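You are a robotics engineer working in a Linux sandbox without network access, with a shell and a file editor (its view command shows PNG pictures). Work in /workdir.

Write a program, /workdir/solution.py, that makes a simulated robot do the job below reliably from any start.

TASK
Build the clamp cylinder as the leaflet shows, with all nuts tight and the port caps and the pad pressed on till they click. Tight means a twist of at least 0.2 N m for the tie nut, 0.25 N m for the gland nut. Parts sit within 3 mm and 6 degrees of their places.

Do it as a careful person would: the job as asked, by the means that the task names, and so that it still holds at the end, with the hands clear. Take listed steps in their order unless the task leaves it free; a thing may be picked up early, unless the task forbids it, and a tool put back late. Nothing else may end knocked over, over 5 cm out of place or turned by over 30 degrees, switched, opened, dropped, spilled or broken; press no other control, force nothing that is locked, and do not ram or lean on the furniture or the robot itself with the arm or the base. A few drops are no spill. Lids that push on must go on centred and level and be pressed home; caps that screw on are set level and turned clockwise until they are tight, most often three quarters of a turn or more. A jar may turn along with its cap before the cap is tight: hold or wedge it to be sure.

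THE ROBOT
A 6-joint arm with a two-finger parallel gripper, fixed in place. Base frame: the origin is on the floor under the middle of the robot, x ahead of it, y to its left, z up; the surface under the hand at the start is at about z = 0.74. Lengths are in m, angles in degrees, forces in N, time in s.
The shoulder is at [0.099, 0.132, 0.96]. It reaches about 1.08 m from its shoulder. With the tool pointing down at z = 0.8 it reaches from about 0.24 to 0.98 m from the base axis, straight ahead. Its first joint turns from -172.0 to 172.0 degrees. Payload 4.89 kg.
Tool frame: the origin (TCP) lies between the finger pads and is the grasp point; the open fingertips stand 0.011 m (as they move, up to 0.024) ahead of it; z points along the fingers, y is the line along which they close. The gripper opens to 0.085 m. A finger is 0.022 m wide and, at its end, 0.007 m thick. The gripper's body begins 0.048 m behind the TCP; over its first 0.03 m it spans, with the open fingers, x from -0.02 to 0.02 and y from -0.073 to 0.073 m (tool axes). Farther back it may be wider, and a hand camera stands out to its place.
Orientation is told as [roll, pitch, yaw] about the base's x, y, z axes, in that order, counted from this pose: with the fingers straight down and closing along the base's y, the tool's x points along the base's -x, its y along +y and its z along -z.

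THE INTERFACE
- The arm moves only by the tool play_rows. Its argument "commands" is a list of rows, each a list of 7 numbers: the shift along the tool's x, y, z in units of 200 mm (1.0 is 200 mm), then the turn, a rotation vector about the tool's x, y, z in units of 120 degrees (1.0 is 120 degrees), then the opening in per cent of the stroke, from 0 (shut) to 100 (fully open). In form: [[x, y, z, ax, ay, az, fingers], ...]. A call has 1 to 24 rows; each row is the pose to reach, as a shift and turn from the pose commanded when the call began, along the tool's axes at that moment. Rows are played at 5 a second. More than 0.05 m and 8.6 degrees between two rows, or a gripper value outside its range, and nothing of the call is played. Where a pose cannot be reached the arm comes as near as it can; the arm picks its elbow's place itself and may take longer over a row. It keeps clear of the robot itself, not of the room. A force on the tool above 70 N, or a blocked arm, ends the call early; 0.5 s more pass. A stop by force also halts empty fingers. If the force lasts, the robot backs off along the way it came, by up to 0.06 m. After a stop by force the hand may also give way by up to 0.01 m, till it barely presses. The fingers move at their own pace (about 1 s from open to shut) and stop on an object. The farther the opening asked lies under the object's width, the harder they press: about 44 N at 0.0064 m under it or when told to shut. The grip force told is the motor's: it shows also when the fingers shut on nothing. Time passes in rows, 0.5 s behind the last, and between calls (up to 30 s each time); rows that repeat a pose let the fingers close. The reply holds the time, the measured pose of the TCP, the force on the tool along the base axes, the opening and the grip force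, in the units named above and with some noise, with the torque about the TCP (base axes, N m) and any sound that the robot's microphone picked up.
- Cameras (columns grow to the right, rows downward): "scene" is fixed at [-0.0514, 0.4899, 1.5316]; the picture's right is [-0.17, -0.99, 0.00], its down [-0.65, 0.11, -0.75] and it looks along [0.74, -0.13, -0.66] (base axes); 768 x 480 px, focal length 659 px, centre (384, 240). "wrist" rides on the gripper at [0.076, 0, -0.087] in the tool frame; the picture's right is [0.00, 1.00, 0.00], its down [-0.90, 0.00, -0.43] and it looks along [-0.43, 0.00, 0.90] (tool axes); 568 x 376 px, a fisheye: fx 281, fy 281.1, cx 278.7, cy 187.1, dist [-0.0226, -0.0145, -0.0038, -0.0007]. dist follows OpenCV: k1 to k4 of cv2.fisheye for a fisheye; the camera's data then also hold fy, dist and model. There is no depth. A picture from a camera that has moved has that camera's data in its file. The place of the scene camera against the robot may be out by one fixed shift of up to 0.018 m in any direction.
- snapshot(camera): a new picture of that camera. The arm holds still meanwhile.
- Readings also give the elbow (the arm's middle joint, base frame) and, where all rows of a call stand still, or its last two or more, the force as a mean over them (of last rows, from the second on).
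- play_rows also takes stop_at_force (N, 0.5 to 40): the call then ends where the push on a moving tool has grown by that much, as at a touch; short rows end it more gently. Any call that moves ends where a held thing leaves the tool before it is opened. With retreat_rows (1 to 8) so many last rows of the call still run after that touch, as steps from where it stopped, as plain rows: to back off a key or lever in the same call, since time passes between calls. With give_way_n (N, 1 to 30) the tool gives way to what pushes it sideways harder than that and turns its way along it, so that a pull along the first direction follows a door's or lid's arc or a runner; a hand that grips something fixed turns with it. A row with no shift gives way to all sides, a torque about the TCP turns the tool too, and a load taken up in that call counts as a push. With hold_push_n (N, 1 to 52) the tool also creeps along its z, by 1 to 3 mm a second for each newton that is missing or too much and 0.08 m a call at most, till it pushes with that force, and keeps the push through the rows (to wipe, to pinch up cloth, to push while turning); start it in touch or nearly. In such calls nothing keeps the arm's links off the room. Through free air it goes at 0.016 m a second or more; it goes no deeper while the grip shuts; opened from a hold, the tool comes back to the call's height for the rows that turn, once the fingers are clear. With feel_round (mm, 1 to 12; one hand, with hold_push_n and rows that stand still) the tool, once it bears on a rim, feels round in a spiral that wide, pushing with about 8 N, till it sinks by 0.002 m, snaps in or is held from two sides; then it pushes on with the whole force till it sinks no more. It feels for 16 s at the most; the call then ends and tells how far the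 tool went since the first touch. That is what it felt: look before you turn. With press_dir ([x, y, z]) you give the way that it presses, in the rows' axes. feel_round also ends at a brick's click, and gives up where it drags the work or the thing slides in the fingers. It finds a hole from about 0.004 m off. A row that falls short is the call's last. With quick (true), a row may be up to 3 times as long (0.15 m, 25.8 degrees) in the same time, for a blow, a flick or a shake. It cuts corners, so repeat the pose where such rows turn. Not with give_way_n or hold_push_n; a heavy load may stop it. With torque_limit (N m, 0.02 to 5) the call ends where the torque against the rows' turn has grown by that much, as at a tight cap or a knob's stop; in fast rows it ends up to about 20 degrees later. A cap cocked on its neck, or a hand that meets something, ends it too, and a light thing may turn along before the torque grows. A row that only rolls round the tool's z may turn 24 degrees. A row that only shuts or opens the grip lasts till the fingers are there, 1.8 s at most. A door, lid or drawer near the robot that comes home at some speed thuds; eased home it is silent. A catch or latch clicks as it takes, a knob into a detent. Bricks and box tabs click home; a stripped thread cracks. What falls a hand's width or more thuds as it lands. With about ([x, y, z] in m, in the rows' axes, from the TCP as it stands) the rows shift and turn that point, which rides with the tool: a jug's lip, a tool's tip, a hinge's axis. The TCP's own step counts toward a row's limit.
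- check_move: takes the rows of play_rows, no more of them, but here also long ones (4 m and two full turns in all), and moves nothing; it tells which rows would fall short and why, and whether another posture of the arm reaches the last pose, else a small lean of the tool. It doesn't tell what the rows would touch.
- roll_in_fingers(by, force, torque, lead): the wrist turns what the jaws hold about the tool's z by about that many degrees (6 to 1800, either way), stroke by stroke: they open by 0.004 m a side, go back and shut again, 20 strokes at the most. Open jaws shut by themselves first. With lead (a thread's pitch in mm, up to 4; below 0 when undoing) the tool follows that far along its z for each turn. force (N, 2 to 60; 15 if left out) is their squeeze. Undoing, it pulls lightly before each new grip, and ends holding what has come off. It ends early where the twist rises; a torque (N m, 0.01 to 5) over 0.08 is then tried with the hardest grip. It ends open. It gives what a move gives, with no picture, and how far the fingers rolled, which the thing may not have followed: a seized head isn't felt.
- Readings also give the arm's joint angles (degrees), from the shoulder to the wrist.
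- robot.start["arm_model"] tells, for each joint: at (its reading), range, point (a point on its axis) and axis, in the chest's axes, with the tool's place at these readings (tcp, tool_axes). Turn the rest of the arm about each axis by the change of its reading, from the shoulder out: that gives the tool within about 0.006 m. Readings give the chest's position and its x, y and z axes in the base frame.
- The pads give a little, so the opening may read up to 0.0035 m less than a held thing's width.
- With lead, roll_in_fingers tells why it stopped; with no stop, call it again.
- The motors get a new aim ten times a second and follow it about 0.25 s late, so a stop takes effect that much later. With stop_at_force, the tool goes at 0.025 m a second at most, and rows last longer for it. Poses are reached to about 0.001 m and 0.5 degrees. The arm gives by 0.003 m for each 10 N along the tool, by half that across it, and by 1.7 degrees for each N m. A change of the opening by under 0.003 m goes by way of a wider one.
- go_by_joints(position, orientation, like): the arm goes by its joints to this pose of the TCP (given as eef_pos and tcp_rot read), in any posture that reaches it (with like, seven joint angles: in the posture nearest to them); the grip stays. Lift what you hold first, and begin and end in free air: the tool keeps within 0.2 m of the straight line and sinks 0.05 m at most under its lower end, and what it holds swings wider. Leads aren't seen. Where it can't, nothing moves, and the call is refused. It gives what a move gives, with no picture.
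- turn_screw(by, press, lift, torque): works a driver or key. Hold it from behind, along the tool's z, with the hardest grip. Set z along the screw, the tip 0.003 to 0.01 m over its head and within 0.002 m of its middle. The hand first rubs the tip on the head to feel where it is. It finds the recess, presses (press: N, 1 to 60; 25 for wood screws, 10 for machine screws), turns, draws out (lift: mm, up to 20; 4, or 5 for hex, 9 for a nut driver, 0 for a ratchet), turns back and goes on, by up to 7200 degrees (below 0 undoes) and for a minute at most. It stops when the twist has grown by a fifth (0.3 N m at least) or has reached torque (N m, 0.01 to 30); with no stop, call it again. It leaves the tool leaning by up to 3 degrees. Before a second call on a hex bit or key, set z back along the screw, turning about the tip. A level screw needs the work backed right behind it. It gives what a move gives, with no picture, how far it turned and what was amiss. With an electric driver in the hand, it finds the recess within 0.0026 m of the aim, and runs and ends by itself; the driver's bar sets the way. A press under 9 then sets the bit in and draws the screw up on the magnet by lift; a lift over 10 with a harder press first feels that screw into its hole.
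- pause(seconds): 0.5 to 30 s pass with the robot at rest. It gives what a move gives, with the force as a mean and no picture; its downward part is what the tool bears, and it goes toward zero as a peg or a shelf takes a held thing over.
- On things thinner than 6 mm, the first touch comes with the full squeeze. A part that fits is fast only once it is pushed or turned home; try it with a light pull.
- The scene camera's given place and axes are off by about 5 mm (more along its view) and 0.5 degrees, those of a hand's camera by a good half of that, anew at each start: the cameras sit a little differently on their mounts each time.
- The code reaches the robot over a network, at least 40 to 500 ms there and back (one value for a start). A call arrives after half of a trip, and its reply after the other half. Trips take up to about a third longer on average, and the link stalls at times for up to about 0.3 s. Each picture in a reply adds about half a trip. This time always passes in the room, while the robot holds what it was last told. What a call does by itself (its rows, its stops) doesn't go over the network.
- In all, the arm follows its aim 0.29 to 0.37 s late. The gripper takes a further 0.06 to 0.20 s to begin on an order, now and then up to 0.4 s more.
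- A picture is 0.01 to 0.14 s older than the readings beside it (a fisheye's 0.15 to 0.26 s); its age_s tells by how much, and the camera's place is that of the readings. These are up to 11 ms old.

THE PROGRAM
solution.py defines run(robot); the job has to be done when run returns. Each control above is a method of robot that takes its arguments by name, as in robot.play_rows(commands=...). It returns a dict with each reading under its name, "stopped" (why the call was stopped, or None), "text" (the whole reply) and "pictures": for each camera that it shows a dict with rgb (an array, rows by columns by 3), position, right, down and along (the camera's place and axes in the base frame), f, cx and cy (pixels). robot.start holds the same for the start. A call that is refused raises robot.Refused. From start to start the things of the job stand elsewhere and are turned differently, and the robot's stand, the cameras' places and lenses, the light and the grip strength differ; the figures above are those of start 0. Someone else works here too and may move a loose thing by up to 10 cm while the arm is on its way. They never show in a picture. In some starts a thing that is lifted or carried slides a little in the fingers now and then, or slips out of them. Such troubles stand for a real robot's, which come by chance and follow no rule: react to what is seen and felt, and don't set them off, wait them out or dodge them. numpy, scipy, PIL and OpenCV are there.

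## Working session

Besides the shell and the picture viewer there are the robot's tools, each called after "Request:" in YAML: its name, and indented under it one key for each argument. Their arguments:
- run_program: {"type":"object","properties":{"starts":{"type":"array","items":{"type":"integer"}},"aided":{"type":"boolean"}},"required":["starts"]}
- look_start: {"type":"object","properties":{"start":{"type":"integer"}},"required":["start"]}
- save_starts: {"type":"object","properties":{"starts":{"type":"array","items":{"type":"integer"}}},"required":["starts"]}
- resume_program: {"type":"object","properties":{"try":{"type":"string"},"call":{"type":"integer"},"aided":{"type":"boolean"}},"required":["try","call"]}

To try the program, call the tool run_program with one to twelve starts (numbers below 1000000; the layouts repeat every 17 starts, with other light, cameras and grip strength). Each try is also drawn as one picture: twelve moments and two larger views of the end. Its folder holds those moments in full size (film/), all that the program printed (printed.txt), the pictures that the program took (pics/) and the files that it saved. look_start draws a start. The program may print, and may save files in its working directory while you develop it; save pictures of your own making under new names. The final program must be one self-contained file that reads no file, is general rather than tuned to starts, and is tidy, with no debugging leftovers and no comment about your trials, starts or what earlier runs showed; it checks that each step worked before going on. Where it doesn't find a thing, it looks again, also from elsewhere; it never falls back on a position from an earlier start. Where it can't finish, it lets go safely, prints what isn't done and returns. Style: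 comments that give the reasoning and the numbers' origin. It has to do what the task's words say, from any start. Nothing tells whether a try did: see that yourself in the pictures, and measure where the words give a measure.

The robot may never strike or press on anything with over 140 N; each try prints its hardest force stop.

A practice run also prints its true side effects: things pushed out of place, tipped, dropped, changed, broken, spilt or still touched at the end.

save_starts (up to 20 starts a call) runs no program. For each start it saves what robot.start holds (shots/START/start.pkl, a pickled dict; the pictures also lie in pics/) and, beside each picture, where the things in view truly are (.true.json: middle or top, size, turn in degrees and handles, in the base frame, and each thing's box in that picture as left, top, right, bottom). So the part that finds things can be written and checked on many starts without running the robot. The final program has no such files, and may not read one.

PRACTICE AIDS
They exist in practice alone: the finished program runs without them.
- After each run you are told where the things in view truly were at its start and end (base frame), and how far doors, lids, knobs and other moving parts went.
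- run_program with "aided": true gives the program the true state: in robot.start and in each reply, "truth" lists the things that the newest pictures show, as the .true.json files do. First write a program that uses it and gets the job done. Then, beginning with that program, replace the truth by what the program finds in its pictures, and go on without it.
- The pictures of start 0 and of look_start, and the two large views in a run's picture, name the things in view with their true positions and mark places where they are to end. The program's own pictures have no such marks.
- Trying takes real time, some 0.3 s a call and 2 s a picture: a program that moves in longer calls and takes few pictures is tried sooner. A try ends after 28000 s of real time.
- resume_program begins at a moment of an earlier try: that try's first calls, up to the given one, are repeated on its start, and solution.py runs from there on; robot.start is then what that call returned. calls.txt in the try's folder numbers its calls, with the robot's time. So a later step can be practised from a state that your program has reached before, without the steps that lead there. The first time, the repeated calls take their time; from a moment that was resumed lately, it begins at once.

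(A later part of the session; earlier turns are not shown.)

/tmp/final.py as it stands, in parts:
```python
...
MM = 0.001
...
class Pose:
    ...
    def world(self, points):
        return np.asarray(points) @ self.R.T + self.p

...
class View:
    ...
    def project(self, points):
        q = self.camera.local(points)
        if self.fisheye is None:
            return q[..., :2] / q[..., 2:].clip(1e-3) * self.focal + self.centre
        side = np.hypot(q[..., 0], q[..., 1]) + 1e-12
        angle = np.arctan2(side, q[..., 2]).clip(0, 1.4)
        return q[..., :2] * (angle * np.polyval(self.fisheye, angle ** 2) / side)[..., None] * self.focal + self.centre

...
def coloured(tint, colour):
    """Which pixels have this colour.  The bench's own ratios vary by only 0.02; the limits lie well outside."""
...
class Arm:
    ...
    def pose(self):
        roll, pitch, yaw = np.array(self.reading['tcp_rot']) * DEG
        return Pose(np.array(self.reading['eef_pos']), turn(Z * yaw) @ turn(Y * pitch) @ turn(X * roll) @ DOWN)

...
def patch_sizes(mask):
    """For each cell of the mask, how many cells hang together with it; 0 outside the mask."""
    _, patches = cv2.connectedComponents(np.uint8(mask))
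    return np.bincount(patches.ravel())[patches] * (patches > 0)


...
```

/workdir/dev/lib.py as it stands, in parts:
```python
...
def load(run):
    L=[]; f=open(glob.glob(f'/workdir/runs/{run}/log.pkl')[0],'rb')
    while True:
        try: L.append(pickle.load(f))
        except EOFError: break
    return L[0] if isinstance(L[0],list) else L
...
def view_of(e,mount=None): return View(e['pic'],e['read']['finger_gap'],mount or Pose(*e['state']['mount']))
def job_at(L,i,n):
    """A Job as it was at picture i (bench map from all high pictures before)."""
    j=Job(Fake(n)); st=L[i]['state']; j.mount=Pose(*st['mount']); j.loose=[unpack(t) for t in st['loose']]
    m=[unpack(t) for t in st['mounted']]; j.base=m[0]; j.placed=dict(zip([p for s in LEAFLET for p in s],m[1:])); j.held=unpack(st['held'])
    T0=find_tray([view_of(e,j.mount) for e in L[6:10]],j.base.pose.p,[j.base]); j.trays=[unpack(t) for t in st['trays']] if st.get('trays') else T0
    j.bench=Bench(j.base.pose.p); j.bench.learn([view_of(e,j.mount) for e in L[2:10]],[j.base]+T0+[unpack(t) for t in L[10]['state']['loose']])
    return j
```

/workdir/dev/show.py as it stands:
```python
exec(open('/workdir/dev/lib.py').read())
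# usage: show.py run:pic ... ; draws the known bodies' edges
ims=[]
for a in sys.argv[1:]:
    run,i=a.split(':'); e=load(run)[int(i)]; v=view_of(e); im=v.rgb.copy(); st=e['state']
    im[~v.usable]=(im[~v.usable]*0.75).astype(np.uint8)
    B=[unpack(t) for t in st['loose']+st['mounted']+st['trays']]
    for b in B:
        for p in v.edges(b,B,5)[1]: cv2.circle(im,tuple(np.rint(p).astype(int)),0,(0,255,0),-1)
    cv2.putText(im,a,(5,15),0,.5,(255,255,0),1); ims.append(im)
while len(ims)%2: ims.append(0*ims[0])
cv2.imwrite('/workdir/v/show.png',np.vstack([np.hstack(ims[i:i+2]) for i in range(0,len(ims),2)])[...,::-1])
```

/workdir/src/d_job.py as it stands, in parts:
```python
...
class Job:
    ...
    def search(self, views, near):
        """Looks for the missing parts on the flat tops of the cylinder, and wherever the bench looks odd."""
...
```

Request:
run_program:
  starts: [41,42,43,44,45,46,47,48,49,50,51,52]

```text
start 41: the program ran to its end; ended at 2101 s after 962 calls; force stops 0; side effects: none; picture: runs/021_start41/film.png
truly, at the start (base frame, m): cylinder barrel middle [0.222, 0.605, 0.767], turned 148.0 degrees; piston rod middle [0.238, 0.477, 0.802], turned -22.0 degrees; stop ring middle [0.143, 0.861, 0.748], turned 158.0 degrees; cylinder head middle [0.051, 0.595, 0.757], turned 57.0 degrees; gland bush middle [0.554, 0.562, 0.752], turned 90.0 degrees; wiper middle [0.697, 0.518, 0.745], turned -142.0 degrees; tie nut middle [0.248, 0.758, 0.748], turned 91.0 degrees; tie nut middle [0.356, 0.486, 0.748], turned -113.0 degrees; tie nut middle [0.549, 0.397, 0.748], turned 109.0 degrees; tie nut middle [0.438, 0.778, 0.748], turned -13.0 degrees; port cap middle [0.207, 0.676, 0.747], turned -34.0 degrees;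 port cap middle [0.763, 0.66, 0.747], turned 149.0 degrees; gland nut middle [0.484, 0.541, 0.756], turned -109.0 degrees; clamp pad middle [0.478, 0.425, 0.748], turned 35.0 degrees
truly, at the end (base frame, m): cylinder barrel middle [0.381, 0.67, 0.793], turned 178.0 degrees; piston rod middle [0.38, 0.67, 0.835], turned 8.0 degrees; cylinder head middle [0.398, 0.669, 0.834], turned -1.0 degrees; tie nut middle [0.419, 0.631, 0.844], turned 176.0 degrees; tie nut middle [0.341, 0.631, 0.844], turned -141.0 degrees; tie nut middle [0.419, 0.709, 0.845], turned -172.0 degrees; tie nut middle [0.341, 0.709, 0.844], turned 48.0 degrees; port cap middle [0.304, 0.67, 0.776], turned -95.0 degrees; port cap middle [0.457, 0.668, 0.847], turned -155.0 degrees; gland nut middle [0.381, 0.669, 0.859], turned 45.0 degrees; clamp pad middle [0.38, 0.67, 0.896], turned 104.0 degrees; leaflet middle [0.41, 0.93, 0.873], turned 0.0 degrees; scrap tray middle [0.58, 0.7, 0.754], turned 0.0 degrees
tie nut: tight at 0.33 N m or more
blue port cap: clicked
red port cap: clicked
gland bush: it sticks 3 mm too high
gland bush: it has slid in the fingers
wiper: it has slid in the fingers
gland nut: tight at 0.43 N m or more
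clamp pad: it slipped out of the fingers
clamp pad: clicked
DONE 2096 s 960 calls

start 42: the program ran to its end; ended at 1700 s after 841 calls; force stops 0; side effects: none; picture: runs/021_start42/film.png
truly, at the start (base frame, m): cylinder barrel middle [0.263, 0.621, 0.767], turned -132.0 degrees; piston rod middle [0.252, 0.723, 0.802], turned 131.0 degrees; stop ring middle [0.112, 0.781, 0.748], turned 49.0 degrees; cylinder head middle [0.117, 0.56, 0.757], turned -97.0 degrees; gland bush middle [0.71, 0.569, 0.752], turned 94.0 degrees; wiper middle [0.504, 0.564, 0.745], turned 98.0 degrees; tie nut middle [0.433, 0.434, 0.748], turned -17.0 degrees; tie nut middle [0.209, 0.539, 0.748], turned -73.0 degrees; tie nut middle [0.776, 0.592, 0.748], turned -11.0 degrees; tie nut middle [0.761, 0.671, 0.748], turned 148.0 degrees; port cap middle [0.13, 0.704, 0.747], turned 56.0 degrees; port cap middle [0.578, 0.585, 0.747], turned -55.0 degrees; gland nut middle [0.572, 0.374, 0.756], turned 154.0 degrees; clamp pad middle [0.384, 0.787, 0.748], turned -178.0 degrees
truly, at the end (base frame, m): cylinder barrel middle [0.43, 0.67, 0.793], turned -102.0 degrees; cylinder head middle [0.448, 0.669, 0.834], turned 0.0 degrees; tie nut middle [0.469, 0.709, 0.845], turned 80.0 degrees; tie nut middle [0.391, 0.631, 0.844], turned -109.0 degrees; tie nut middle [0.469, 0.631, 0.844], turned 138.0 degrees; tie nut middle [0.391, 0.709, 0.844], turned -68.0 degrees; port cap middle [0.354, 0.67, 0.776], turned -20.0 degrees; port cap middle [0.507, 0.669, 0.847], turned -11.0 degrees; gland nut middle [0.431, 0.669, 0.859], turned -35.0 degrees; clamp pad middle [0.431, 0.67, 0.896], turned -148.0 degrees; leaflet middle [0.483, 0.925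, 0.873], turned -2.0 degrees; scrap tray middle [0.63, 0.7, 0.754], turned 0.0 degrees
tie nut: tight at 0.27 N m or more
blue port cap: clicked
red port cap: clicked
gland nut: tight at 0.35 N m or more
clamp pad: clicked
DONE 1697 s 839 calls

start 43: the program ran to its end; ended at 1628 s after 776 calls; force stops 0; side effects: none; picture: runs/021_start43/film.png
truly, at the start (base frame, m): cylinder barrel middle [0.202, 0.75, 0.767], turned -123.0 degrees; piston rod middle [0.226, 0.534, 0.802], turned 47.0 degrees; stop ring middle [0.07, 0.853, 0.748], turned 19.0 degrees; cylinder head middle [0.009, 0.562, 0.757], turned -106.0 degrees; gland bush middle [0.607, 0.855, 0.752], turned 27.0 degrees; wiper middle [0.748, 0.677, 0.745], turned 175.0 degrees; tie nut middle [0.429, 0.595, 0.748], turned 148.0 degrees; tie nut middle [0.555, 0.526, 0.748], turned -107.0 degrees; tie nut middle [0.131, 0.63, 0.748], turned 130.0 degrees; tie nut middle [0.182, 0.662, 0.748], turned 95.0 degrees; port cap middle [-0.024, 0.852, 0.747], turned -138.0 degrees; port cap middle [0.418, 0.824, 0.747], turned -41.0 degrees; gland nut middle [0.653, 0.642, 0.756], turned 34.0 degrees; clamp pad middle [0.549, 0.608, 0.748], turned -174.0 degrees
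truly, at the end (base frame, m): cylinder barrel middle [0.38, 0.72, 0.793], turned -108.0 degrees; piston rod middle [0.38, 0.72, 0.835], turned 77.0 degrees; cylinder head middle [0.397, 0.719, 0.834], turned 0.0 degrees; tie nut middle [0.419, 0.681, 0.844], turned -83.0 degrees; tie nut middle [0.341, 0.759, 0.844], turned 43.0 degrees; tie nut middle [0.341, 0.681, 0.844], turned 82.0 degrees; tie nut middle [0.419, 0.759, 0.845], turned 140.0 degrees; port cap middle [0.304, 0.72, 0.776], turned 42.0 degrees; port cap middle [0.456, 0.719, 0.847], turned -68.0 degrees; gland nut middle [0.38, 0.719, 0.859], turned -172.0 degrees; clamp pad middle [0.38, 0.72, 0.896], turned -129.0 degrees; leaflet middle [0.323, 0.959, 0.873], turned 0.0 degrees; scrap tray middle [0.58, 0.75, 0.754], turned 0.0 degrees
tie nut: tight at 0.28 N m or more
blue port cap: clicked
red port cap: clicked
gland nut: tight at 0.34 N m or more
clamp pad: clicked
DONE 1625 s 774 calls

start 44: the program ran to its end; ended at 2231 s after 953 calls; force stops 0; side effects: none; picture: runs/021_start44/film.png
truly, at the start (base frame, m): cylinder barrel middle [0.776, 0.398, 0.767], turned 151.0 degrees; piston rod middle [0.879, 0.306, 0.802], turned -89.0 degrees; stop ring middle [0.602, 0.284, 0.748], turned 73.0 degrees; cylinder head middle [0.532, 0.477, 0.757], turned -166.0 degrees; gland bush middle [0.686, 0.022, 0.752], turned 89.0 degrees; wiper middle [0.652, 0.227, 0.745], turned -110.0 degrees; tie nut middle [0.6, 0.173, 0.748], turned -64.0 degrees; tie nut middle [0.882, 0.151, 0.748], turned -125.0 degrees; tie nut middle [0.901, -0.033, 0.748], turned -27.0 degrees; tie nut middle [0.708, -0.133, 0.748], turned -41.0 degrees; port cap middle [0.903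, 0.542, 0.747], turned 129.0 degrees; port cap middle [0.783, -0.136, 0.747], turned -161.0 degrees; gland nut middle [0.898, -0.158, 0.756], turned -104.0 degrees; clamp pad middle [0.555, 0.094, 0.748], turned 168.0 degrees
truly, at the end (base frame, m): cylinder barrel middle [0.77, 0.219, 0.793], turned 136.0 degrees; cylinder head middle [0.769, 0.202, 0.834], turned -90.0 degrees; tie nut middle [0.731, 0.259, 0.844], turned -148.0 degrees; tie nut middle [0.731, 0.181, 0.844], turned -62.0 degrees; tie nut middle [0.809, 0.259, 0.844], turned 44.0 degrees; tie nut middle [0.809, 0.181, 0.845], turned 15.0 degrees; port cap middle [0.77, 0.296, 0.776], turned 14.0 degrees; port cap middle [0.769, 0.143, 0.847], turned -148.0 degrees; gland nut middle [0.769, 0.219, 0.859], turned 117.0 degrees; clamp pad middle [0.77, 0.22, 0.896], turned 168.0 degrees; leaflet middle [1.024, 0.226, 0.873], turned -90.0 degrees; scrap tray middle [0.8, 0.02, 0.754], turned -90.0 degrees
head: it slipped out of the fingers
tie nut: it slipped out of the fingers
tie nut: tight at 0.32 N m or more
blue port cap: clicked
red port cap: clicked
gland nut: it has slid in the fingers
gland nut: tight at 0.45 N m or more
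clamp pad: clicked
DONE 2226 s 951 calls

start 45: the program ran to its end; ended at 1920 s after 889 calls; force stops 0; side effects: none; picture: runs/021_start45/film.png
truly, at the start (base frame, m): cylinder barrel middle [0.16, 0.579, 0.767], turned -135.0 degrees; piston rod middle [-0.038, 0.8, 0.802], turned 136.0 degrees; stop ring middle [0.176, 0.783, 0.748], turned -60.0 degrees; cylinder head middle [0.029, 0.575, 0.757], turned -1.0 degrees; gland bush middle [0.306, 0.499, 0.752], turned -172.0 degrees; wiper middle [0.36, 0.575, 0.745], turned -44.0 degrees; tie nut middle [0.491, 0.398, 0.748], turned -5.0 degrees; tie nut middle [0.338, 0.438, 0.748], turned -131.0 degrees; tie nut middle [0.16, 0.689, 0.748], turned -68.0 degrees; tie nut middle [0.512, 0.587, 0.748], turned 133.0 degrees; port cap middle [0.024, 0.744, 0.747], turned 90.0 degrees; port cap middle [0.369, 0.771, 0.747], turned -111.0 degrees; gland nut middle [0.434, 0.53, 0.756], turned 111.0 degrees; clamp pad middle [0.578, 0.591, 0.748], turned -82.0 degrees
truly, at the end (base frame, m): cylinder barrel middle [0.33, 0.67, 0.793], turned -105.0 degrees; piston rod middle [0.33, 0.67, 0.835], turned 136.0 degrees; cylinder head middle [0.348, 0.669, 0.834], turned 0.0 degrees; tie nut middle [0.369, 0.709, 0.845], turned 80.0 degrees; tie nut middle [0.291, 0.631, 0.844], turned -150.0 degrees; tie nut middle [0.369, 0.631, 0.844], turned 17.0 degrees; tie nut middle [0.291, 0.709, 0.844], turned -84.0 degrees; port cap middle [0.254, 0.67, 0.776], turned 21.0 degrees; port cap middle [0.407, 0.669, 0.847], turned 103.0 degrees; gland nut middle [0.331, 0.669, 0.859], turned -172.0 degrees; clamp pad middle [0.33, 0.67, 0.896], turned -37.0 degrees; leaflet middle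 [0.3, 0.934, 0.873], turned 0.0 degrees; scrap tray middle [0.53, 0.7, 0.754], turned 0.0 degrees
tie nut: it is no longer where it was seen
tie nut: tight at 0.31 N m or more
blue port cap: clicked
red port cap: clicked
gland nut: tight at 0.49 N m or more
clamp pad: clicked
DONE 1916 s 887 calls

start 46: the program ran to its end; ended at 2775 s after 1263 calls; force stops 0; side effects: none; picture: runs/021_start46/film.png
truly, at the start (base frame, m): cylinder barrel middle [0.312, 0.364, 0.767], turned -79.0 degrees; piston rod middle [0.122, 0.658, 0.802], turned 58.0 degrees; stop ring middle [0.035, 0.783, 0.748], turned 48.0 degrees; cylinder head middle [0.034, 0.468, 0.757], turned -134.0 degrees; gland bush middle [0.559, 0.788, 0.752], turned 149.0 degrees; wiper middle [0.382, 0.73, 0.745], turned 7.0 degrees; tie nut middle [0.276, 0.443, 0.748], turned 109.0 degrees; tie nut middle [0.526, 0.507, 0.748], turned -22.0 degrees; tie nut middle [0.738, 0.543, 0.748], turned 162.0 degrees; tie nut middle [0.39, 0.449, 0.748], turned 149.0 degrees; port cap middle [0.194, 0.497, 0.747], turned -71.0 degrees; port cap middle [0.474, 0.348, 0.747], turned -84.0 degrees; gland nut middle [0.693, 0.413, 0.756], turned 41.0 degrees; clamp pad middle [0.746, 0.708, 0.748], turned 31.0 degrees
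truly, at the end (base frame, m): cylinder barrel middle [0.33, 0.62, 0.793], turned -35.0 degrees; piston rod middle [0.33, 0.62, 0.835], turned 74.0 degrees; cylinder head middle [0.347, 0.619, 0.834], turned 0.0 degrees; tie nut middle [0.369, 0.659, 0.845], turned 175.0 degrees; tie nut middle [0.369, 0.581, 0.844], turned 134.0 degrees; tie nut middle [0.291, 0.659, 0.844], turned -7.0 degrees; tie nut middle [0.291, 0.581, 0.844], turned 120.0 degrees; port cap middle [0.254, 0.62, 0.776], turned -157.0 degrees; port cap middle [0.406, 0.619, 0.848], turned -24.0 degrees; gland nut middle [0.33, 0.619, 0.859], turned -150.0 degrees; clamp pad middle [0.33, 0.495, 0.748], turned 120.0 degrees; leaflet middle [0.3, 0.884, 0.873], turned 0.0 degrees
tie nut: it slipped out of the fingers
tie nut: tight at 0.28 N m or more
blue port cap: it slipped out of the fingers
blue port cap: it is not to be seen on the bench
blue port cap: it is not to be seen on the bench
blue port cap: it is not to be seen on the bench
blue port cap: clicked
red port cap: clicked
gland bush: it has slid in the fingers
gland nut: tight at 0.36 N m or more
clamp pad: it slipped out of the fingers
clamp pad: it sticks 7 mm too high
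clamp pad: it sticks 7 mm too high
clamp pad: it sticks 5 mm too high
clamp pad: it sticks 6 mm too high
clamp pad: it sticks 6 mm too high
clamp pad: it sticks 5 mm too high
clamp pad: it sticks 5 mm too high
clamp pad: it sticks 4 mm too high
clamp pad: it has slid in the fingers
clamp pad: it sticks 6 mm too high
clamp pad: it has slid in the fingers
clamp pad: it sticks 5 mm too high
clamp pad: it has slid in the fingers
clamp pad: it sticks 4 mm too high
clamp pad: it has slid in the fingers
FAILED the clamp pad would not go on

start 47: the program ran to its end; ended at 1952 s after 864 calls; force stops 0; side effects: none; picture: runs/021_start47/film.png
truly, at the start (base frame, m): cylinder barrel middle [0.177, 0.346, 0.767], turned -135.0 degrees; piston rod middle [0.154, 0.549, 0.802], turned 20.0 degrees; stop ring middle [0.134, 0.629, 0.748], turned -75.0 degrees; cylinder head middle [0.023, 0.492, 0.757], turned 62.0 degrees; gland bush middle [0.675, 0.679, 0.752], turned -114.0 degrees; wiper middle [0.444, 0.683, 0.745], turned 15.0 degrees; tie nut middle [0.093, 0.741, 0.748], turned 141.0 degrees; tie nut middle [0.398, 0.33, 0.748], turned 144.0 degrees; tie nut middle [0.326, 0.438, 0.748], turned -45.0 degrees; tie nut middle [0.385, 0.469, 0.748], turned -11.0 degrees; port cap middle [0.138, 0.461, 0.747], turned 179.0 degrees; port cap middle [0.751, 0.584, 0.747], turned 34.0 degrees; gland nut middle [0.58, 0.495, 0.756], turned -15.0 degrees; clamp pad middle [0.673, 0.351, 0.748], turned 142.0 degrees
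truly, at the end (base frame, m): cylinder barrel middle [0.381, 0.57, 0.793], turned -89.0 degrees; piston rod middle [0.381, 0.57, 0.835], turned 50.0 degrees; cylinder head middle [0.398, 0.569, 0.834], turned 0.0 degrees; tie nut middle [0.341, 0.609, 0.844], turned -115.0 degrees; tie nut middle [0.341, 0.531, 0.844], turned 130.0 degrees; tie nut middle [0.419, 0.609, 0.845], turned 30.0 degrees; tie nut middle [0.419, 0.531, 0.844], turned -159.0 degrees; port cap middle [0.304, 0.57, 0.776], turned 118.0 degrees; port cap middle [0.457, 0.569, 0.847], turned 5.0 degrees; gland nut middle [0.381, 0.569, 0.859], turned 90.0 degrees; clamp pad middle [0.381, 0.57, 0.896], turned -143.0 degrees; leaflet middle [0.417, 0.826, 0.873], turned 1.0 degrees; scrap tray middle [0.58, 0.6, 0.754], turned 0.0 degrees
tie nut: tight at 0.31 N m or more
blue port cap: clicked
red port cap: clicked
gland nut: it is no longer where it was seen
gland nut: tight at 0.47 N m or more
clamp pad: clicked
DONE 1948 s 862 calls

start 48: the program ran to its end; ended at 1885 s after 926 calls; force stops 0; side effects: none; picture: runs/021_start48/film.png
truly, at the start (base frame, m): cylinder barrel middle [0.256, 0.65, 0.767], turned -135.0 degrees; piston rod middle [0.419, 0.786, 0.802], turned 58.0 degrees; stop ring middle [0.51, 0.773, 0.748], turned -87.0 degrees; cylinder head middle [0.141, 0.506, 0.757], turned -21.0 degrees; gland bush middle [0.606, 0.573, 0.752], turned 13.0 degrees; wiper middle [0.649, 0.489, 0.745], turned 24.0 degrees; tie nut middle [0.346, 0.439, 0.748], turned 85.0 degrees; tie nut middle [0.489, 0.437, 0.748], turned 155.0 degrees; tie nut middle [0.334, 0.542, 0.748], turned -86.0 degrees; tie nut middle [0.388, 0.505, 0.748], turned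 80.0 degrees; port cap middle [0.308, 0.799, 0.747], turned -83.0 degrees; port cap middle [0.65, 0.791, 0.747], turned -165.0 degrees; gland nut middle [0.566, 0.417, 0.756], turned 109.0 degrees; clamp pad middle [0.831, 0.489, 0.748], turned -65.0 degrees
truly, at the end (base frame, m): cylinder barrel middle [0.481, 0.67, 0.793], turned -105.0 degrees; piston rod middle [0.481, 0.669, 0.835], turned 88.0 degrees; cylinder head middle [0.498, 0.669, 0.834], turned 0.0 degrees; tie nut middle [0.441, 0.631, 0.844], turned 55.0 degrees; tie nut middle [0.519, 0.631, 0.844], turned 102.0 degrees; tie nut middle [0.441, 0.709, 0.844], turned 159.0 degrees; tie nut middle [0.519, 0.709, 0.845], turned 154.0 degrees; port cap middle [0.404, 0.67, 0.776], turned -174.0 degrees; port cap middle [0.557, 0.669, 0.847], turned 157.0 degrees; gland nut middle [0.481, 0.669, 0.859], turned -84.0 degrees; clamp pad middle [0.481, 0.669, 0.896], turned -5.0 degrees; leaflet middle [0.45, 0.934, 0.873], turned 0.0 degrees; scrap tray middle [0.68, 0.7, 0.754], turned 0.0 degrees
head: it slipped out of the fingers
tie nut: it slipped out of the fingers
tie nut: tight at 0.31 N m or more
blue port cap: clicked
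red port cap: clicked
gland nut: tight at 0.39 N m or more
clamp pad: clicked
DONE 1882 s 924 calls

start 49: the program ran to its end; ended at 1934 s after 942 calls; force stops 0; side effects: none; picture: runs/021_start49/film.png
truly, at the start (base frame, m): cylinder barrel middle [0.456, 0.182, 0.767], turned -115.0 degrees; piston rod middle [0.592, 0.469, 0.802], turned -7.0 degrees; stop ring middle [0.54, 0.543, 0.748], turned 127.0 degrees; cylinder head middle [0.432, 0.505, 0.757], turned -52.0 degrees; gland bush middle [0.923, 0.013, 0.752], turned 170.0 degrees; wiper middle [0.826, 0.322, 0.745], turned 176.0 degrees; tie nut middle [0.406, 0.355, 0.748], turned -103.0 degrees; tie nut middle [0.611, 0.217, 0.748], turned 77.0 degrees; tie nut middle [0.549, 0.372, 0.748], turned -13.0 degrees; tie nut middle [0.772, 0.395, 0.748], turned 51.0 degrees; port cap middle [0.534, 0.2, 0.747], turned 178.0 degrees; port cap middle [0.841, 0.003, 0.747], turned -98.0 degrees; gland nut middle [0.686, 0.173, 0.756], turned -5.0 degrees; clamp pad middle [0.766, 0.03, 0.748], turned -140.0 degrees
truly, at the end (base frame, m): cylinder barrel middle [0.707, 0.311, 0.793], turned -70.0 degrees; piston rod middle [0.707, 0.311, 0.835], turned 9.0 degrees; cylinder head middle [0.719, 0.298, 0.834], turned -45.0 degrees; tie nut middle [0.652, 0.311, 0.844], turned -165.0 degrees; tie nut middle [0.762, 0.311, 0.845], turned 151.0 degrees; tie nut middle [0.707, 0.256, 0.844], turned 92.0 degrees; tie nut middle [0.707, 0.366, 0.844], turned 163.0 degrees; port cap middle [0.653, 0.365, 0.776], turned 114.0 degrees; port cap middle [0.76, 0.256, 0.847], turned -37.0 degrees; gland nut middle [0.707, 0.31, 0.859], turned 141.0 degrees; clamp pad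 middle [0.707, 0.311, 0.896], turned -88.0 degrees; leaflet middle [0.872, 0.519, 0.873], turned -45.0 degrees; scrap tray middle [0.87, 0.191, 0.754], turned -45.0 degrees
tie nut: it is no longer where it was seen
tie nut: tight at 0.31 N m or more
blue port cap: clicked
red port cap: clicked
wiper: it has slid in the fingers
gland nut: tight at 0.40 N m or more
clamp pad: it has slid in the fingers
clamp pad: clicked
DONE 1930 s 940 calls

start 50: the program ran to its end; ended at 1765 s after 853 calls; force stops 0; side effects: none; picture: runs/021_start50/film.png
truly, at the start (base frame, m): cylinder barrel middle [0.529, -0.05, 0.767], turned -161.0 degrees; piston rod middle [0.626, 0.001, 0.802], turned -167.0 degrees; stop ring middle [0.366, 0.027, 0.748], turned 36.0 degrees; cylinder head middle [0.623, 0.166, 0.757], turned -114.0 degrees; gland bush middle [0.436, -0.32, 0.752], turned -126.0 degrees; wiper middle [0.509, -0.177, 0.745], turned -37.0 degrees; tie nut middle [0.838, 0.071, 0.748], turned 19.0 degrees; tie nut middle [0.713, -0.019, 0.748], turned 108.0 degrees; tie nut middle [0.618, -0.32, 0.748], turned 54.0 degrees; tie nut middle [0.441, -0.25, 0.748], turned 4.0 degrees; port cap middle [0.781, -0.096, 0.747], turned -126.0 degrees; port cap middle [0.517, -0.351, 0.747], turned -154.0 degrees; gland nut middle [0.756, -0.544, 0.756], turned 40.0 degrees; clamp pad middle [0.527, -0.447, 0.748], turned -31.0 degrees
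truly, at the end (base frame, m): cylinder barrel middle [0.67, -0.181, 0.793], turned -131.0 degrees; piston rod middle [0.669, -0.181, 0.835], turned -152.0 degrees; cylinder head middle [0.669, -0.198, 0.834], turned -90.0 degrees; tie nut middle [0.709, -0.141, 0.844], turned 32.0 degrees; tie nut middle [0.631, -0.219, 0.844], turned -156.0 degrees; tie nut middle [0.709, -0.219, 0.845], turned 140.0 degrees; tie nut middle [0.631, -0.141, 0.844], turned -15.0 degrees; port cap middle [0.67, -0.104, 0.776], turned 160.0 degrees; port cap middle [0.669, -0.257, 0.847], turned -111.0 degrees; gland nut middle [0.669, -0.181, 0.859], turned -167.0 degrees; clamp pad middle [0.669, -0.181, 0.896], turned 29.0 degrees; leaflet middle [0.918, -0.201, 0.873], turned -91.0 degrees; scrap tray middle [0.7, -0.38, 0.754], turned -90.0 degrees
tie nut: it is no longer where it was seen
tie nut: tight at 0.31 N m or more
blue port cap: clicked
red port cap: clicked
gland nut: tight at 0.39 N m or more
clamp pad: clicked
DONE 1762 s 851 calls

start 51: the program ran to its end; ended at 1842 s after 863 calls; force stops 0; side effects: none; picture: runs/021_start51/film.png
truly, at the start (base frame, m): cylinder barrel middle [0.538, 0.715, 0.767], turned -56.0 degrees; piston rod middle [0.618, 0.312, 0.802], turned 96.0 degrees; stop ring middle [0.48, 0.367, 0.748], turned 134.0 degrees; cylinder head middle [0.678, 0.541, 0.757], turned -50.0 degrees; gland bush middle [0.758, 0.02, 0.752], turned -40.0 degrees; wiper middle [0.699, 0.222, 0.745], turned 161.0 degrees; tie nut middle [0.526, 0.487, 0.748], turned -128.0 degrees; tie nut middle [0.63, 0.458, 0.748], turned -46.0 degrees; tie nut middle [0.945, 0.073, 0.748], turned 120.0 degrees; tie nut middle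 [0.52, 0.408, 0.748], turned 148.0 degrees; port cap middle [0.48, 0.537, 0.747], turned 31.0 degrees; port cap middle [0.814, 0.447, 0.747], turned 78.0 degrees; gland nut middle [0.945, -0.022, 0.756], turned 70.0 degrees; clamp pad middle [0.887, 0.365, 0.748], turned -18.0 degrees; scrap tray middle [0.905, 0.226, 0.754], turned -45.0 degrees
truly, at the end (base frame, m): cylinder barrel middle [0.743, 0.346, 0.793], turned -11.0 degrees; piston rod middle [0.742, 0.346, 0.835], turned 126.0 degrees; cylinder head middle [0.754, 0.334, 0.834], turned -46.0 degrees; tie nut middle [0.798, 0.346, 0.845], turned -73.0 degrees; tie nut middle [0.742, 0.291, 0.844], turned 67.0 degrees; tie nut middle [0.742, 0.402, 0.844], turned -106.0 degrees; tie nut middle [0.687, 0.346, 0.844], turned 90.0 degrees; port cap middle [0.689, 0.4, 0.776], turned -66.0 degrees; port cap middle [0.796, 0.291, 0.847], turned 66.0 degrees; gland nut middle [0.742, 0.346, 0.859], turned -126.0 degrees; clamp pad middle [0.742, 0.346, 0.896], turned -33.0 degrees; leaflet middle [0.908, 0.554, 0.873], turned -45.0 degrees; scrap tray middle [0.905, 0.226, 0.754], turned -45.0 degrees
stop ring: it is no longer where it was seen
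head: it sticks 23 mm too high
head: it has slid in the fingers
tie nut: tight at 0.28 N m or more
blue port cap: clicked
red port cap: clicked
gland nut: tight at 0.40 N m or more
clamp pad: clicked
DONE 1838 s 861 calls

start 52: the program ran to its end; ended at 1336 s after 650 calls; force stops 0; side effects: none; picture: runs/021_start52/film.png
truly, at the start (base frame, m): cylinder barrel middle [0.851, -0.284, 0.767], turned -126.0 degrees; piston rod middle [0.507, -0.327, 0.802], turned 164.0 degrees; stop ring middle [0.686, -0.497, 0.748], turned -68.0 degrees; cylinder head middle [0.661, -0.178, 0.757], turned -136.0 degrees; gland bush middle [0.429, -0.749, 0.752], turned -116.0 degrees; wiper middle [0.587, -0.572, 0.745], turned 163.0 degrees; tie nut middle [0.795, -0.335, 0.748], turned -31.0 degrees; tie nut middle [0.614, -0.278, 0.748], turned -28.0 degrees; tie nut middle [0.563, -0.629, 0.748], turned -46.0 degrees; tie nut middle [0.386, -0.826, 0.748], turned -4.0 degrees; port cap middle [0.743, -0.306, 0.747], turned -26.0 degrees; port cap middle [0.434, -0.38, 0.747], turned 115.0 degrees; gland nut middle [0.334, -0.359, 0.756], turned -113.0 degrees; clamp pad middle [0.362, -0.477, 0.748], turned 137.0 degrees
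truly, at the end (base frame, m): cylinder barrel middle [0.559, -0.46, 0.793], turned -142.0 degrees; piston rod middle [0.559, -0.46, 0.835], turned 165.0 degrees; cylinder head middle [0.546, -0.472, 0.834], turned -135.0 degrees; gland bush middle [0.429, -0.749, 0.752], turned -116.0 degrees; wiper middle [0.587, -0.572, 0.745], turned 163.0 degrees; tie nut middle [0.867, -0.18, 0.748], turned -13.0 degrees; tie nut middle [0.559, -0.404, 0.845], turned -127.0 degrees; tie nut middle [0.559, -0.515, 0.845], turned -113.0 degrees; tie nut middle [0.386, -0.826, 0.748], turned -4.0 degrees; port cap middle [0.743, -0.306, 0.747], turned -26.0 degrees; port cap middle [0.434, -0.38, 0.747], turned 115.0 degrees; gland nut middle [0.334, -0.359, 0.756], turned -113.0 degrees; clamp pad middle [0.362, -0.477, 0.748], turned 137.0 degrees
tie nut: it slipped out of the fingers
tie nut: the fingers met something on the way down
tie nut: it is no longer where it was seen
tie nut: the fingers met something on the way down
tie nut: the fingers met something on the way down
tie nut: the fingers met something on the way down
tie nut: the fingers met something on the way down
tie nut: it is no longer where it was seen
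tie nut: the fingers met something on the way down
tie nut: it is no longer where it was seen
tie nut: the fingers met something on the way down
tie nut: the fingers met something on the way down
tie nut: the fingers met something on the way down
tie nut: the fingers met something on the way down
tie nut: it is no longer where it was seen
tie nut: the fingers met something on the way down
FAILED the tie nut would not go on
```

```bash
cd /workdir && cat > dev/notes.py <<'E'
import sys,re
run,pat,n=sys.argv[1],sys.argv[2],int(sys.argv[3]); calls=len(sys.argv)>4
L=open(f'/workdir/runs/{run}/trace.txt').read().splitlines(); snap=0; on=False; k=0
for l in L:
    m=re.match(r'\d+ snap (\d+)',l)
    if m: snap=int(m[1]); continue
    on=on or bool(re.search(pat,l))
    if on and k<n:
        if l.startswith('   #'): print(snap,re.sub(r"tray \[.*|np\.\w+",'',l[5:])[:125]); k+=1
        elif calls and ('stop' in l or 'hold' in l): print('     ',re.sub(r' t\d+/\d+| T \[.*?\]','',l)[:170]); k+=1
E
python3 dev/notes.py 021_start46 "grasp clamp pad" 34 c; echo; python3 dev/notes.py 021_start52 "slipped" 40 c
```

```text
137 grasp clamp pad 0 [195, 20, 0] 0
138 confirm clamp pad [-1.0, 0.9, 0.0] 0.65 0.97 1.0
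      1018 play 13 stop_at_f=5 tcp [-409.9, -87.7, 29.3] [0.0, -19.9, 14.9] F [-0.5, 0.9, 0.5] g 46.2 0 
139 confirm clamp pad [0.9, 0.3, 0.0] 0.61 0.97 1.0
      1023 play 14 stop_at_f=4 foot [-357.2, -29.4, 0.0] [-0.1, -20.1, 15.0] F [0.2, 0.8, -0.1] g 28.8 24 stopped in row 13: FORCE
142 examined [-357.2, -29.4] clamp pad tilt 0 at [-356.0, -28.8, 7.9] score 0.64 close 0.47 colour 0.99
142 grasp clamp pad 0 [210, 0, 0] 0
143 confirm clamp pad [-0.1, -0.3, 0.0] 0.6 0.97 1.0
      1037 play 13 stop_at_f=5 tcp [-356.4, -28.4, 26.5] [-0.1, -0.1, 30.3] F [0.5, -0.7, -0.4] g 45.8 0 
144 confirm clamp pad [0.1, 0.3, 0.0] 0.54 0.97 1.0
144 TROUBLE it slipped out of the fingers
      1041 play 2  foot [-342.1, -14.6, 173.7] [-0.1, -0.1, 30.3] F [-0.0, 0.2, -0.3] g 0.0 19 stopped in row 1: the held thing left the tool; the commanded pose is now the mea
148 survey 0 [('clamp pad', 0.59)] missing [] 
151 examined [-324.6, -43.7] clamp pad tilt 0 at [-324.7, -43.8, 7.9] score 0.63 close 0.36 colour 0.98
151 grasp clamp pad 0 [225, 0, 0] 0
152 confirm clamp pad [-0.4, 0.4, 0.0] 0.63 0.97 1.0
      1064 play 13 stop_at_f=5 tcp [-324.3, -44.1, 27.1] [0.1, -0.1, 44.8] F [0.1, -0.4, 0.3] g 46.4 0 
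153 confirm clamp pad [0.9, 0.9, 0.0] 0.51 0.97 1.0
154 in hand [-0.2, -0.5, 0.3] 0.55
      1071 play 11 stop_at_f=6 foot [-0.2, 0.2, 156.9] [0.1, -0.1, 89.9] F [0.0, -0.1, 0.9] g 29.2 24 stopped in row 6: FORCE
      1072 play 2 hold_push=10 feel_roun=3 foot [0.4, -2.7, 156.7] [-0.2, 0.0, 89.2] F [0.1, 0.5, 7.7] g 29.2 23 the tool went since the first touch: [-0.0009, 0.0028, -0.0001]
      1073 play 9 stop_at_f=6 foot [0.3, -3.0, 156.3] [-0.2, 0.0, 90.0] F [-0.1, 0.5, 0.6] g 29.2 24 stopped in row 3: FORCE
154 TROUBLE it sticks 7 mm too high
      1075 play 5 stop_at_f=12 foot [-0.2, -3.0, 167.3] [-0.2, 0.0, 90.0] F [-0.2, 0.1, -0.4] g 29.2 24 
155 in hand [-0.1, 0.0, 0.2] 0.6
      1082 play 11 stop_at_f=6 foot [-0.3, 0.0, 156.1] [0.3, -0.3, 89.9] F [0.3, -0.2, 0.6] g 29.2 24 stopped in row 7: FORCE
      1083 play 2 hold_push=10 feel_roun=3 foot [1.3, -2.7, 155.8] [0.2, -0.1, 89.2] F [-0.1, 0.2, 7.7] g 29.2 24 the tool went since the first touch: [-0.0013, 0.0026, -0.0001
      1084 play 8 stop_at_f=6 foot [0.7, -2.8, 155.6] [0.2, -0.1, 89.7] F [-1.0, -0.3, 0.0] g 29.2 24 stopped in row 3: FORCE
155 TROUBLE it sticks 7 mm too high
      1086 play 5 stop_at_f=12 foot [0.3, -3.1, 166.4] [0.2, -0.1, 89.7] F [0.1, -0.2, -0.4] g 29.2 24 
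156 in hand [-0.1, 0.4, -0.3] 0.59
      1092 play 11 stop_at_f=6 foot [0.0, -0.7, 155.5] [0.2, -0.1, 90.2] F [0.5, -0.1, 0.9] g 29.2 24 stopped in row 6: FORCE
      1093 play 2 hold_push=10 feel_roun=3 foot [2.5, 0.2, 155.6] [-0.2, -0.2, 89.2] F [-0.2, 0.1, 7.6] g 29.2 24 the tool went since the first touch: [-0.003, -0.0008, 0.0]
      1094 play 8 stop_at_f=6 foot [3.1, -0.1, 154.5] [-0.4, 0.0, 89.7] F [-0.2, 0.4, -0.7] g 29.2 24 stopped in row 4: FORCE

35 TROUBLE it slipped out of the fingers
39 survey 7 [('tie nut', 0.34)] missing [] 
42 examined [415.9, -20.9] tie nut tilt 0 at [416.1, -20.0, 7.7] score 0.33 close 0.32 colour 0.99
42 grasp tie nut 0 [210, 0, 0] 0
43 confirm tie nut [0.0, 0.3, 0.0] 0.49 0.96 1.0
      253 play 14 stop_at_f=5 tcp [414.5, -19.6, 50.3] [0.0, -0.1, 29.8] F [-0.1, 0.1, 0.9] g 42.0 0 stopped in row 10: FORCE
43 TROUBLE the fingers met something on the way down
47 survey 7 [('tie nut', 0.43)] missing [] 
50 examined [415.9, -19.7] tie nut tilt 0 at [416.1, -19.8, 7.7] score 0.34 close 0.33 colour 0.99
50 grasp tie nut 0 [45, -12, 0] 0
51 confirm tie nut [-0.2, -0.4, 0.0] 0.34 0.96 1.0
      279 play 13 stop_at_f=5 tcp [412.9, -18.3, 27.7] [0.3, 11.9, -134.7] F [0.0, -0.7, -0.4] g 42.4 0 
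52 confirm tie nut [0.8, 0.9, 0.0] 0.06 0.96 1.0
52 TROUBLE it is no longer where it was seen
56 survey 7 [('tie nut', 0.37)] missing [] 
59 examined [415.9, -19.9] tie nut tilt 0 at [416.0, -19.9, 7.7] score 0.34 close 0.30 colour 0.99
59 grasp tie nut 0 [255, 12, 0] 0
60 confirm tie nut [0.2, 0.1, 0.0] 0.38 0.96 1.0
      306 play 14 stop_at_f=5 tcp [411.9, -23.2, 83.8] [-0.3, -11.7, 74.9] F [-1.8, 0.4, -1.2] g 33.9 0 stopped in row 2: FORCE
60 TROUBLE the fingers met something on the way down
64 survey 7 [('tie nut', 0.34)] missing [] 
67 examined [416.1, -20.6] tie nut tilt 0 at [416.0, -20.0, 7.7] score 0.37 close 0.34 colour 0.99
67 grasp tie nut 0 [180, 27, 0] 0
68 confirm tie nut [-0.1, 0.1, 0.0] 0.52 0.96 1.0
      331 play 13 stop_at_f=5 tcp [409.2, -14.4, 77.9] [-0.1, -26.8, -0.1] F [-6.7, 1.8, -1.5] g 34.7 0 stopped in row 3: FORCE
68 TROUBLE the fingers met something on the way down
72 survey 7 [('tie nut', 0.43)] missing [] 
75 examined [415.8, -18.4] tie nut tilt 0 at [416.0, -20.1, 7.7] score 0.34 close 0.30 colour 0.99
75 grasp tie nut 0 [90, -27, 0] 0
76 confirm tie nut [0.2, -0.1, 0.0] 0.64 0.96 1.0
      359 play 13 stop_at_f=5 tcp [409.3, -25.9, 77.3] [-0.1, 26.8, -90.4] F [-5.2, 0.2, -1.8] g 34.2 0 stopped in row 3: FORCE
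76 TROUBLE the fingers met something on the way down
80 survey 7 [('tie nut', 0.36)] missing [] 
83 examined [415.7, -20.4] tie nut tilt 0 at [416.2, -20.1, 7.7] score 0.35 close 0.33 colour 0.99
83 grasp tie nut 0 [0, -27, 0] 0
84 confirm tie nut [-0.5, -0.3, 0.0] 0.65 0.96 1.0
      388 play 13 stop_at_f=5 tcp [410.3, -14.7, 79.8] [0.1, 27.4, -179.9] F [-3.9, 1.2, 1.0] g 34.5 0 stopped in row 3: FORCE
84 TROUBLE the fingers met something on the way down
88 survey 7 [('tie nut', 0.31)] missing [] 
91 examined [415.7, -20.8] tie nut tilt 0 at [416.3, -20.1, 7.7] score 0.34 close 0.29 colour 0.99
```

```bash
cd /workdir && python3 dev/show.py 021_start52:41 021_start52:43 021_start52:52 021_start52:68 && cp v/show.png v/a.png && python3 - <<'E'
exec(open('/workdir/dev/lib.py').read())
L=load('021_start46'); ims=[]
for i in (140,141,142,143,149,150,151,152):
    e=L[i]; v=view_of(e); j=job_at(L,i,12) if i==140 else j
    P=j.base.pose.world(np.array([-356,-28.8,8] if i<148 else [-324.7,-43.8,8])*MM); c=v.project(P)
    ims.append(cv2.resize(cv2.getRectSubPix(v.rgb,(70,70),(float(c[0]),float(c[1]))),None,fx=4,fy=4,interpolation=cv2.INTER_CUBIC))
cv2.imwrite('/workdir/v/b.png',np.vstack([np.hstack(ims[:4]),np.hstack(ims[4:])])[...,::-1])
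E
```

```text
(no output)
```

View /workdir/v/a.png

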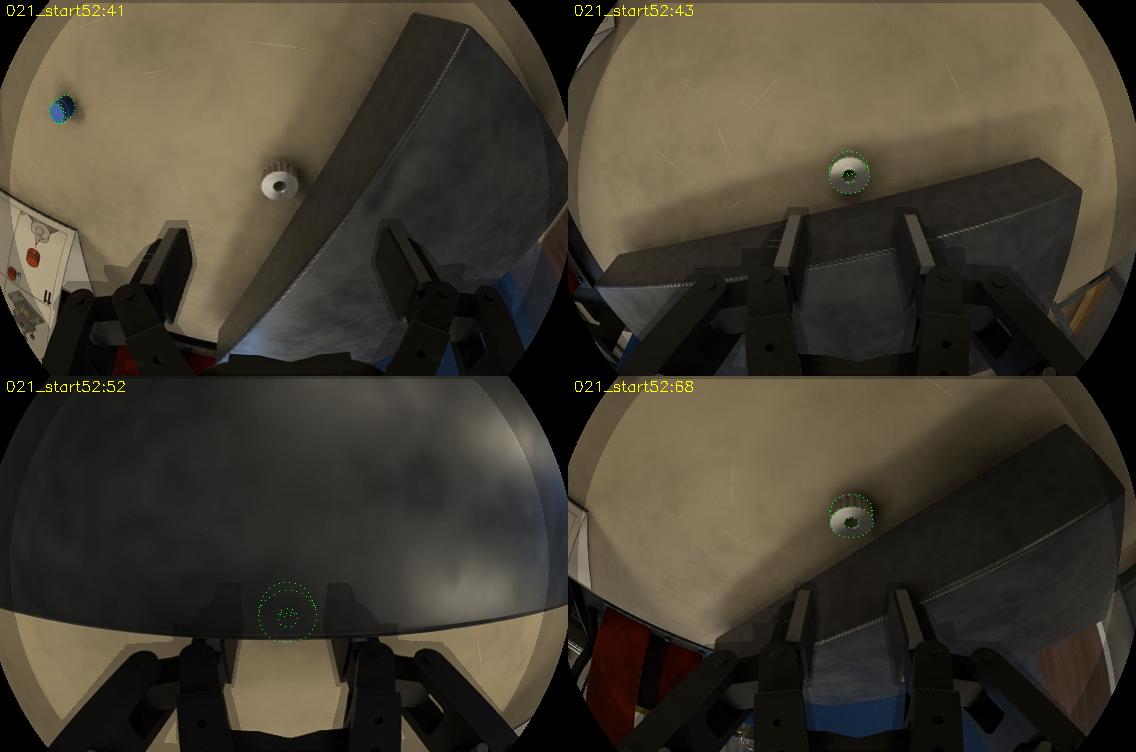

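View /workdir/v/b.png

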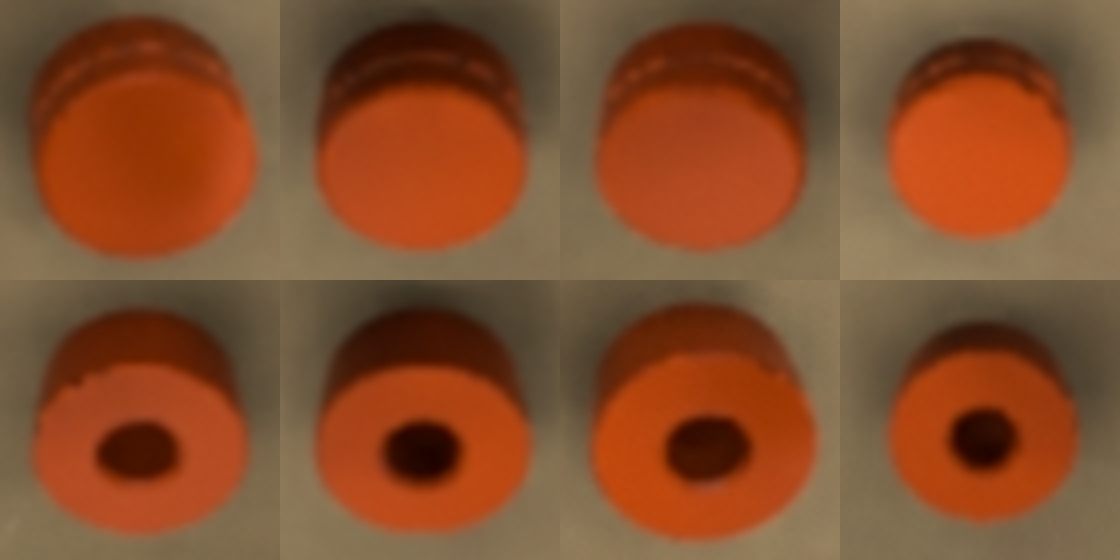

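```bash
cd /workdir && cat > dev/bare.py <<'E'
exec(open('/workdir/dev/lib.py').read())
ims=[]
for a in sys.argv[1:]:
    run,i=a.split(':'); L=load(run); e=L[int(i)]; v=view_of(e,Pose(*L[12]['state']['mount'])); im=(255*(v.rgb/255)**0.7).astype(np.uint8)
    bare=bare_of(v) if 'bare_of' in globals() else None
    if bare is None:
        bare = cv2.erode(np.uint8(coloured(v.tint, 'bench') & v.usable), np.ones((2, 2), np.uint8)); bare &= patch_sizes(bare) > 2500
    im2=im.copy(); im2[bare>0]=(0.6*im2[bare>0]+[0,90,0]).astype(np.uint8); cv2.putText(im,a,(5,15),0,.5,(255,255,0),1); ims.append(np.hstack([im,im2]))
cv2.imwrite('/workdir/v/a.png',np.vstack(ims)[...,::-1])
E
python3 dev/bare.py 021_start52:9 021_start52:38 019_start26:9; cat dev/ex3.py | head -40
```

```text
exec(open('/workdir/dev/lib.py').read())
def note(*a): pass
from multiprocessing import Pool
CASES=[('018_start1',[105,106,107],NUT,-456.3,-264.8,0),('018_start4',[153,154,155],NUT,455.3,-279.4,0),('018_start5',[156,157,158],NUT,-159.8,-165.3,0),('018_start5',[159,160,161],NUT,457.5,139.7,0),('018_start5',[162,163,164],NUT,-230.1,-382.8,0),('018_start5',[175,176,177],NUT,-646.4,109.1,0),('018_start5',[194,195,196],NUT,-375.8,-383.5,0),('018_start7',[193,194,195],GLAND,81.6,-150.5,0),('018_start7',[201,202,203],GLAND,452.9,-293.1,0),('018_start7',[208,209,210],GLAND,444,93.8,0),
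('018_start0',[34,35,36],ROD,-45.4,116.3,1),('018_start7',[107,108,109],NUT,-448.9,47.4,1),('018_start11',[99,100,101],BUSH,-19.9,-150.8,1)]
import re
for n in range(12):
    snaps=[]; seen=set()
    for l in open('/workdir/runs/018_start%d/trace.txt'%n):
        m=re.match(r'\d+ snap (\d+)',l)
        if m: snaps.append(int(m[1]))
        m=re.match(r'\s+# examined \[(.*?), (.*?)\] ([a-z ]+) tilt (\d+) at \[(.*?), (.*?),',l)
        if m: last=(m,snaps[-3:])
        m2=re.match(r'\s+# examine True truth \[(.*?), (.*?),',l)
        if m2:
            m,S=last; x,y=float(m[5]),float(m[6])
            if np.hypot(x-float(m2[1]),y-float(m2[2]))<4 and m[4] in ('90','74') and (m[3],round(x/10)) not in seen: seen.add((m[3],round(x/10))); CASES.append(('018_start%d'%n,S,KINDS[m[3]],x,y,1))
for run,i0,kind in [('016_start14',37,NUT),('016_start14',31,NUT),('016_start1',12,NUT),('016_start1',38,GLAND),('016_start1',32,GLAND),('016_start11',23,ROD)]: CASES.append((run,[i0,i0+2,i0+3],kind,None,None,1))
def work(k):
    run,S,kind,x,y,true=CASES[k]; L=load(run); st=L[S[0]]['state']; base=unpack(st['mounted'][0]); O=st['mounted']+st.get('trays',[])+[t for t in st['loose'] if x is not None or t[0]!=kind.name]; others=[unpack(t) for t in O]
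    if x is None: t=max((t for t in L[S[0]]['truth'] if t['name']==kind.name),key=lambda t:t['tilt']); g=np.r_[t['centre'][:2],base.pose.p[2]]
    else: g=base.pose.world([x/1e3,y/1e3,0])
    b=identify([view_of(L[i]) for i in S],kind,g+lattice(X,Y,(15 if kind is ROD else 3)*MM,1.5*MM),others)
    return dict(run=run,E=[L[i] for i in S],body=(kind.name,b.pose.p,b.pose.R,b.score),others=O,true=true)
if __name__=='__main__':
    with Pool(2) as p: R=p.map(work,range(len(CASES)),1)
    pickle.dump(R,open('/workdir/v/lying.pkl','wb')); ims=[]
    for r in R:
        b=unpack(r['body'])
        for e in r['E']:
            v=view_of(e); im=v.rgb.copy()
            for p in v.edges(b,(),4)[1]: cv2.circle(im,tuple(np.rint(p).astype(int)),0,(0,255,0) if r['true'] else (255,0,0),-1)
            ims.append(cv2.getRectSubPix(im,(110,110),tuple(map(float,v.project(b.middle)))))
    while len(ims)%12: ims.append(ims[0]*0)
    cv2.imwrite('/workdir/v/a.png',np.vstack([np.hstack(ims[i:i+12]) for i in range(0,len(ims),12)])[...,::-1])
```

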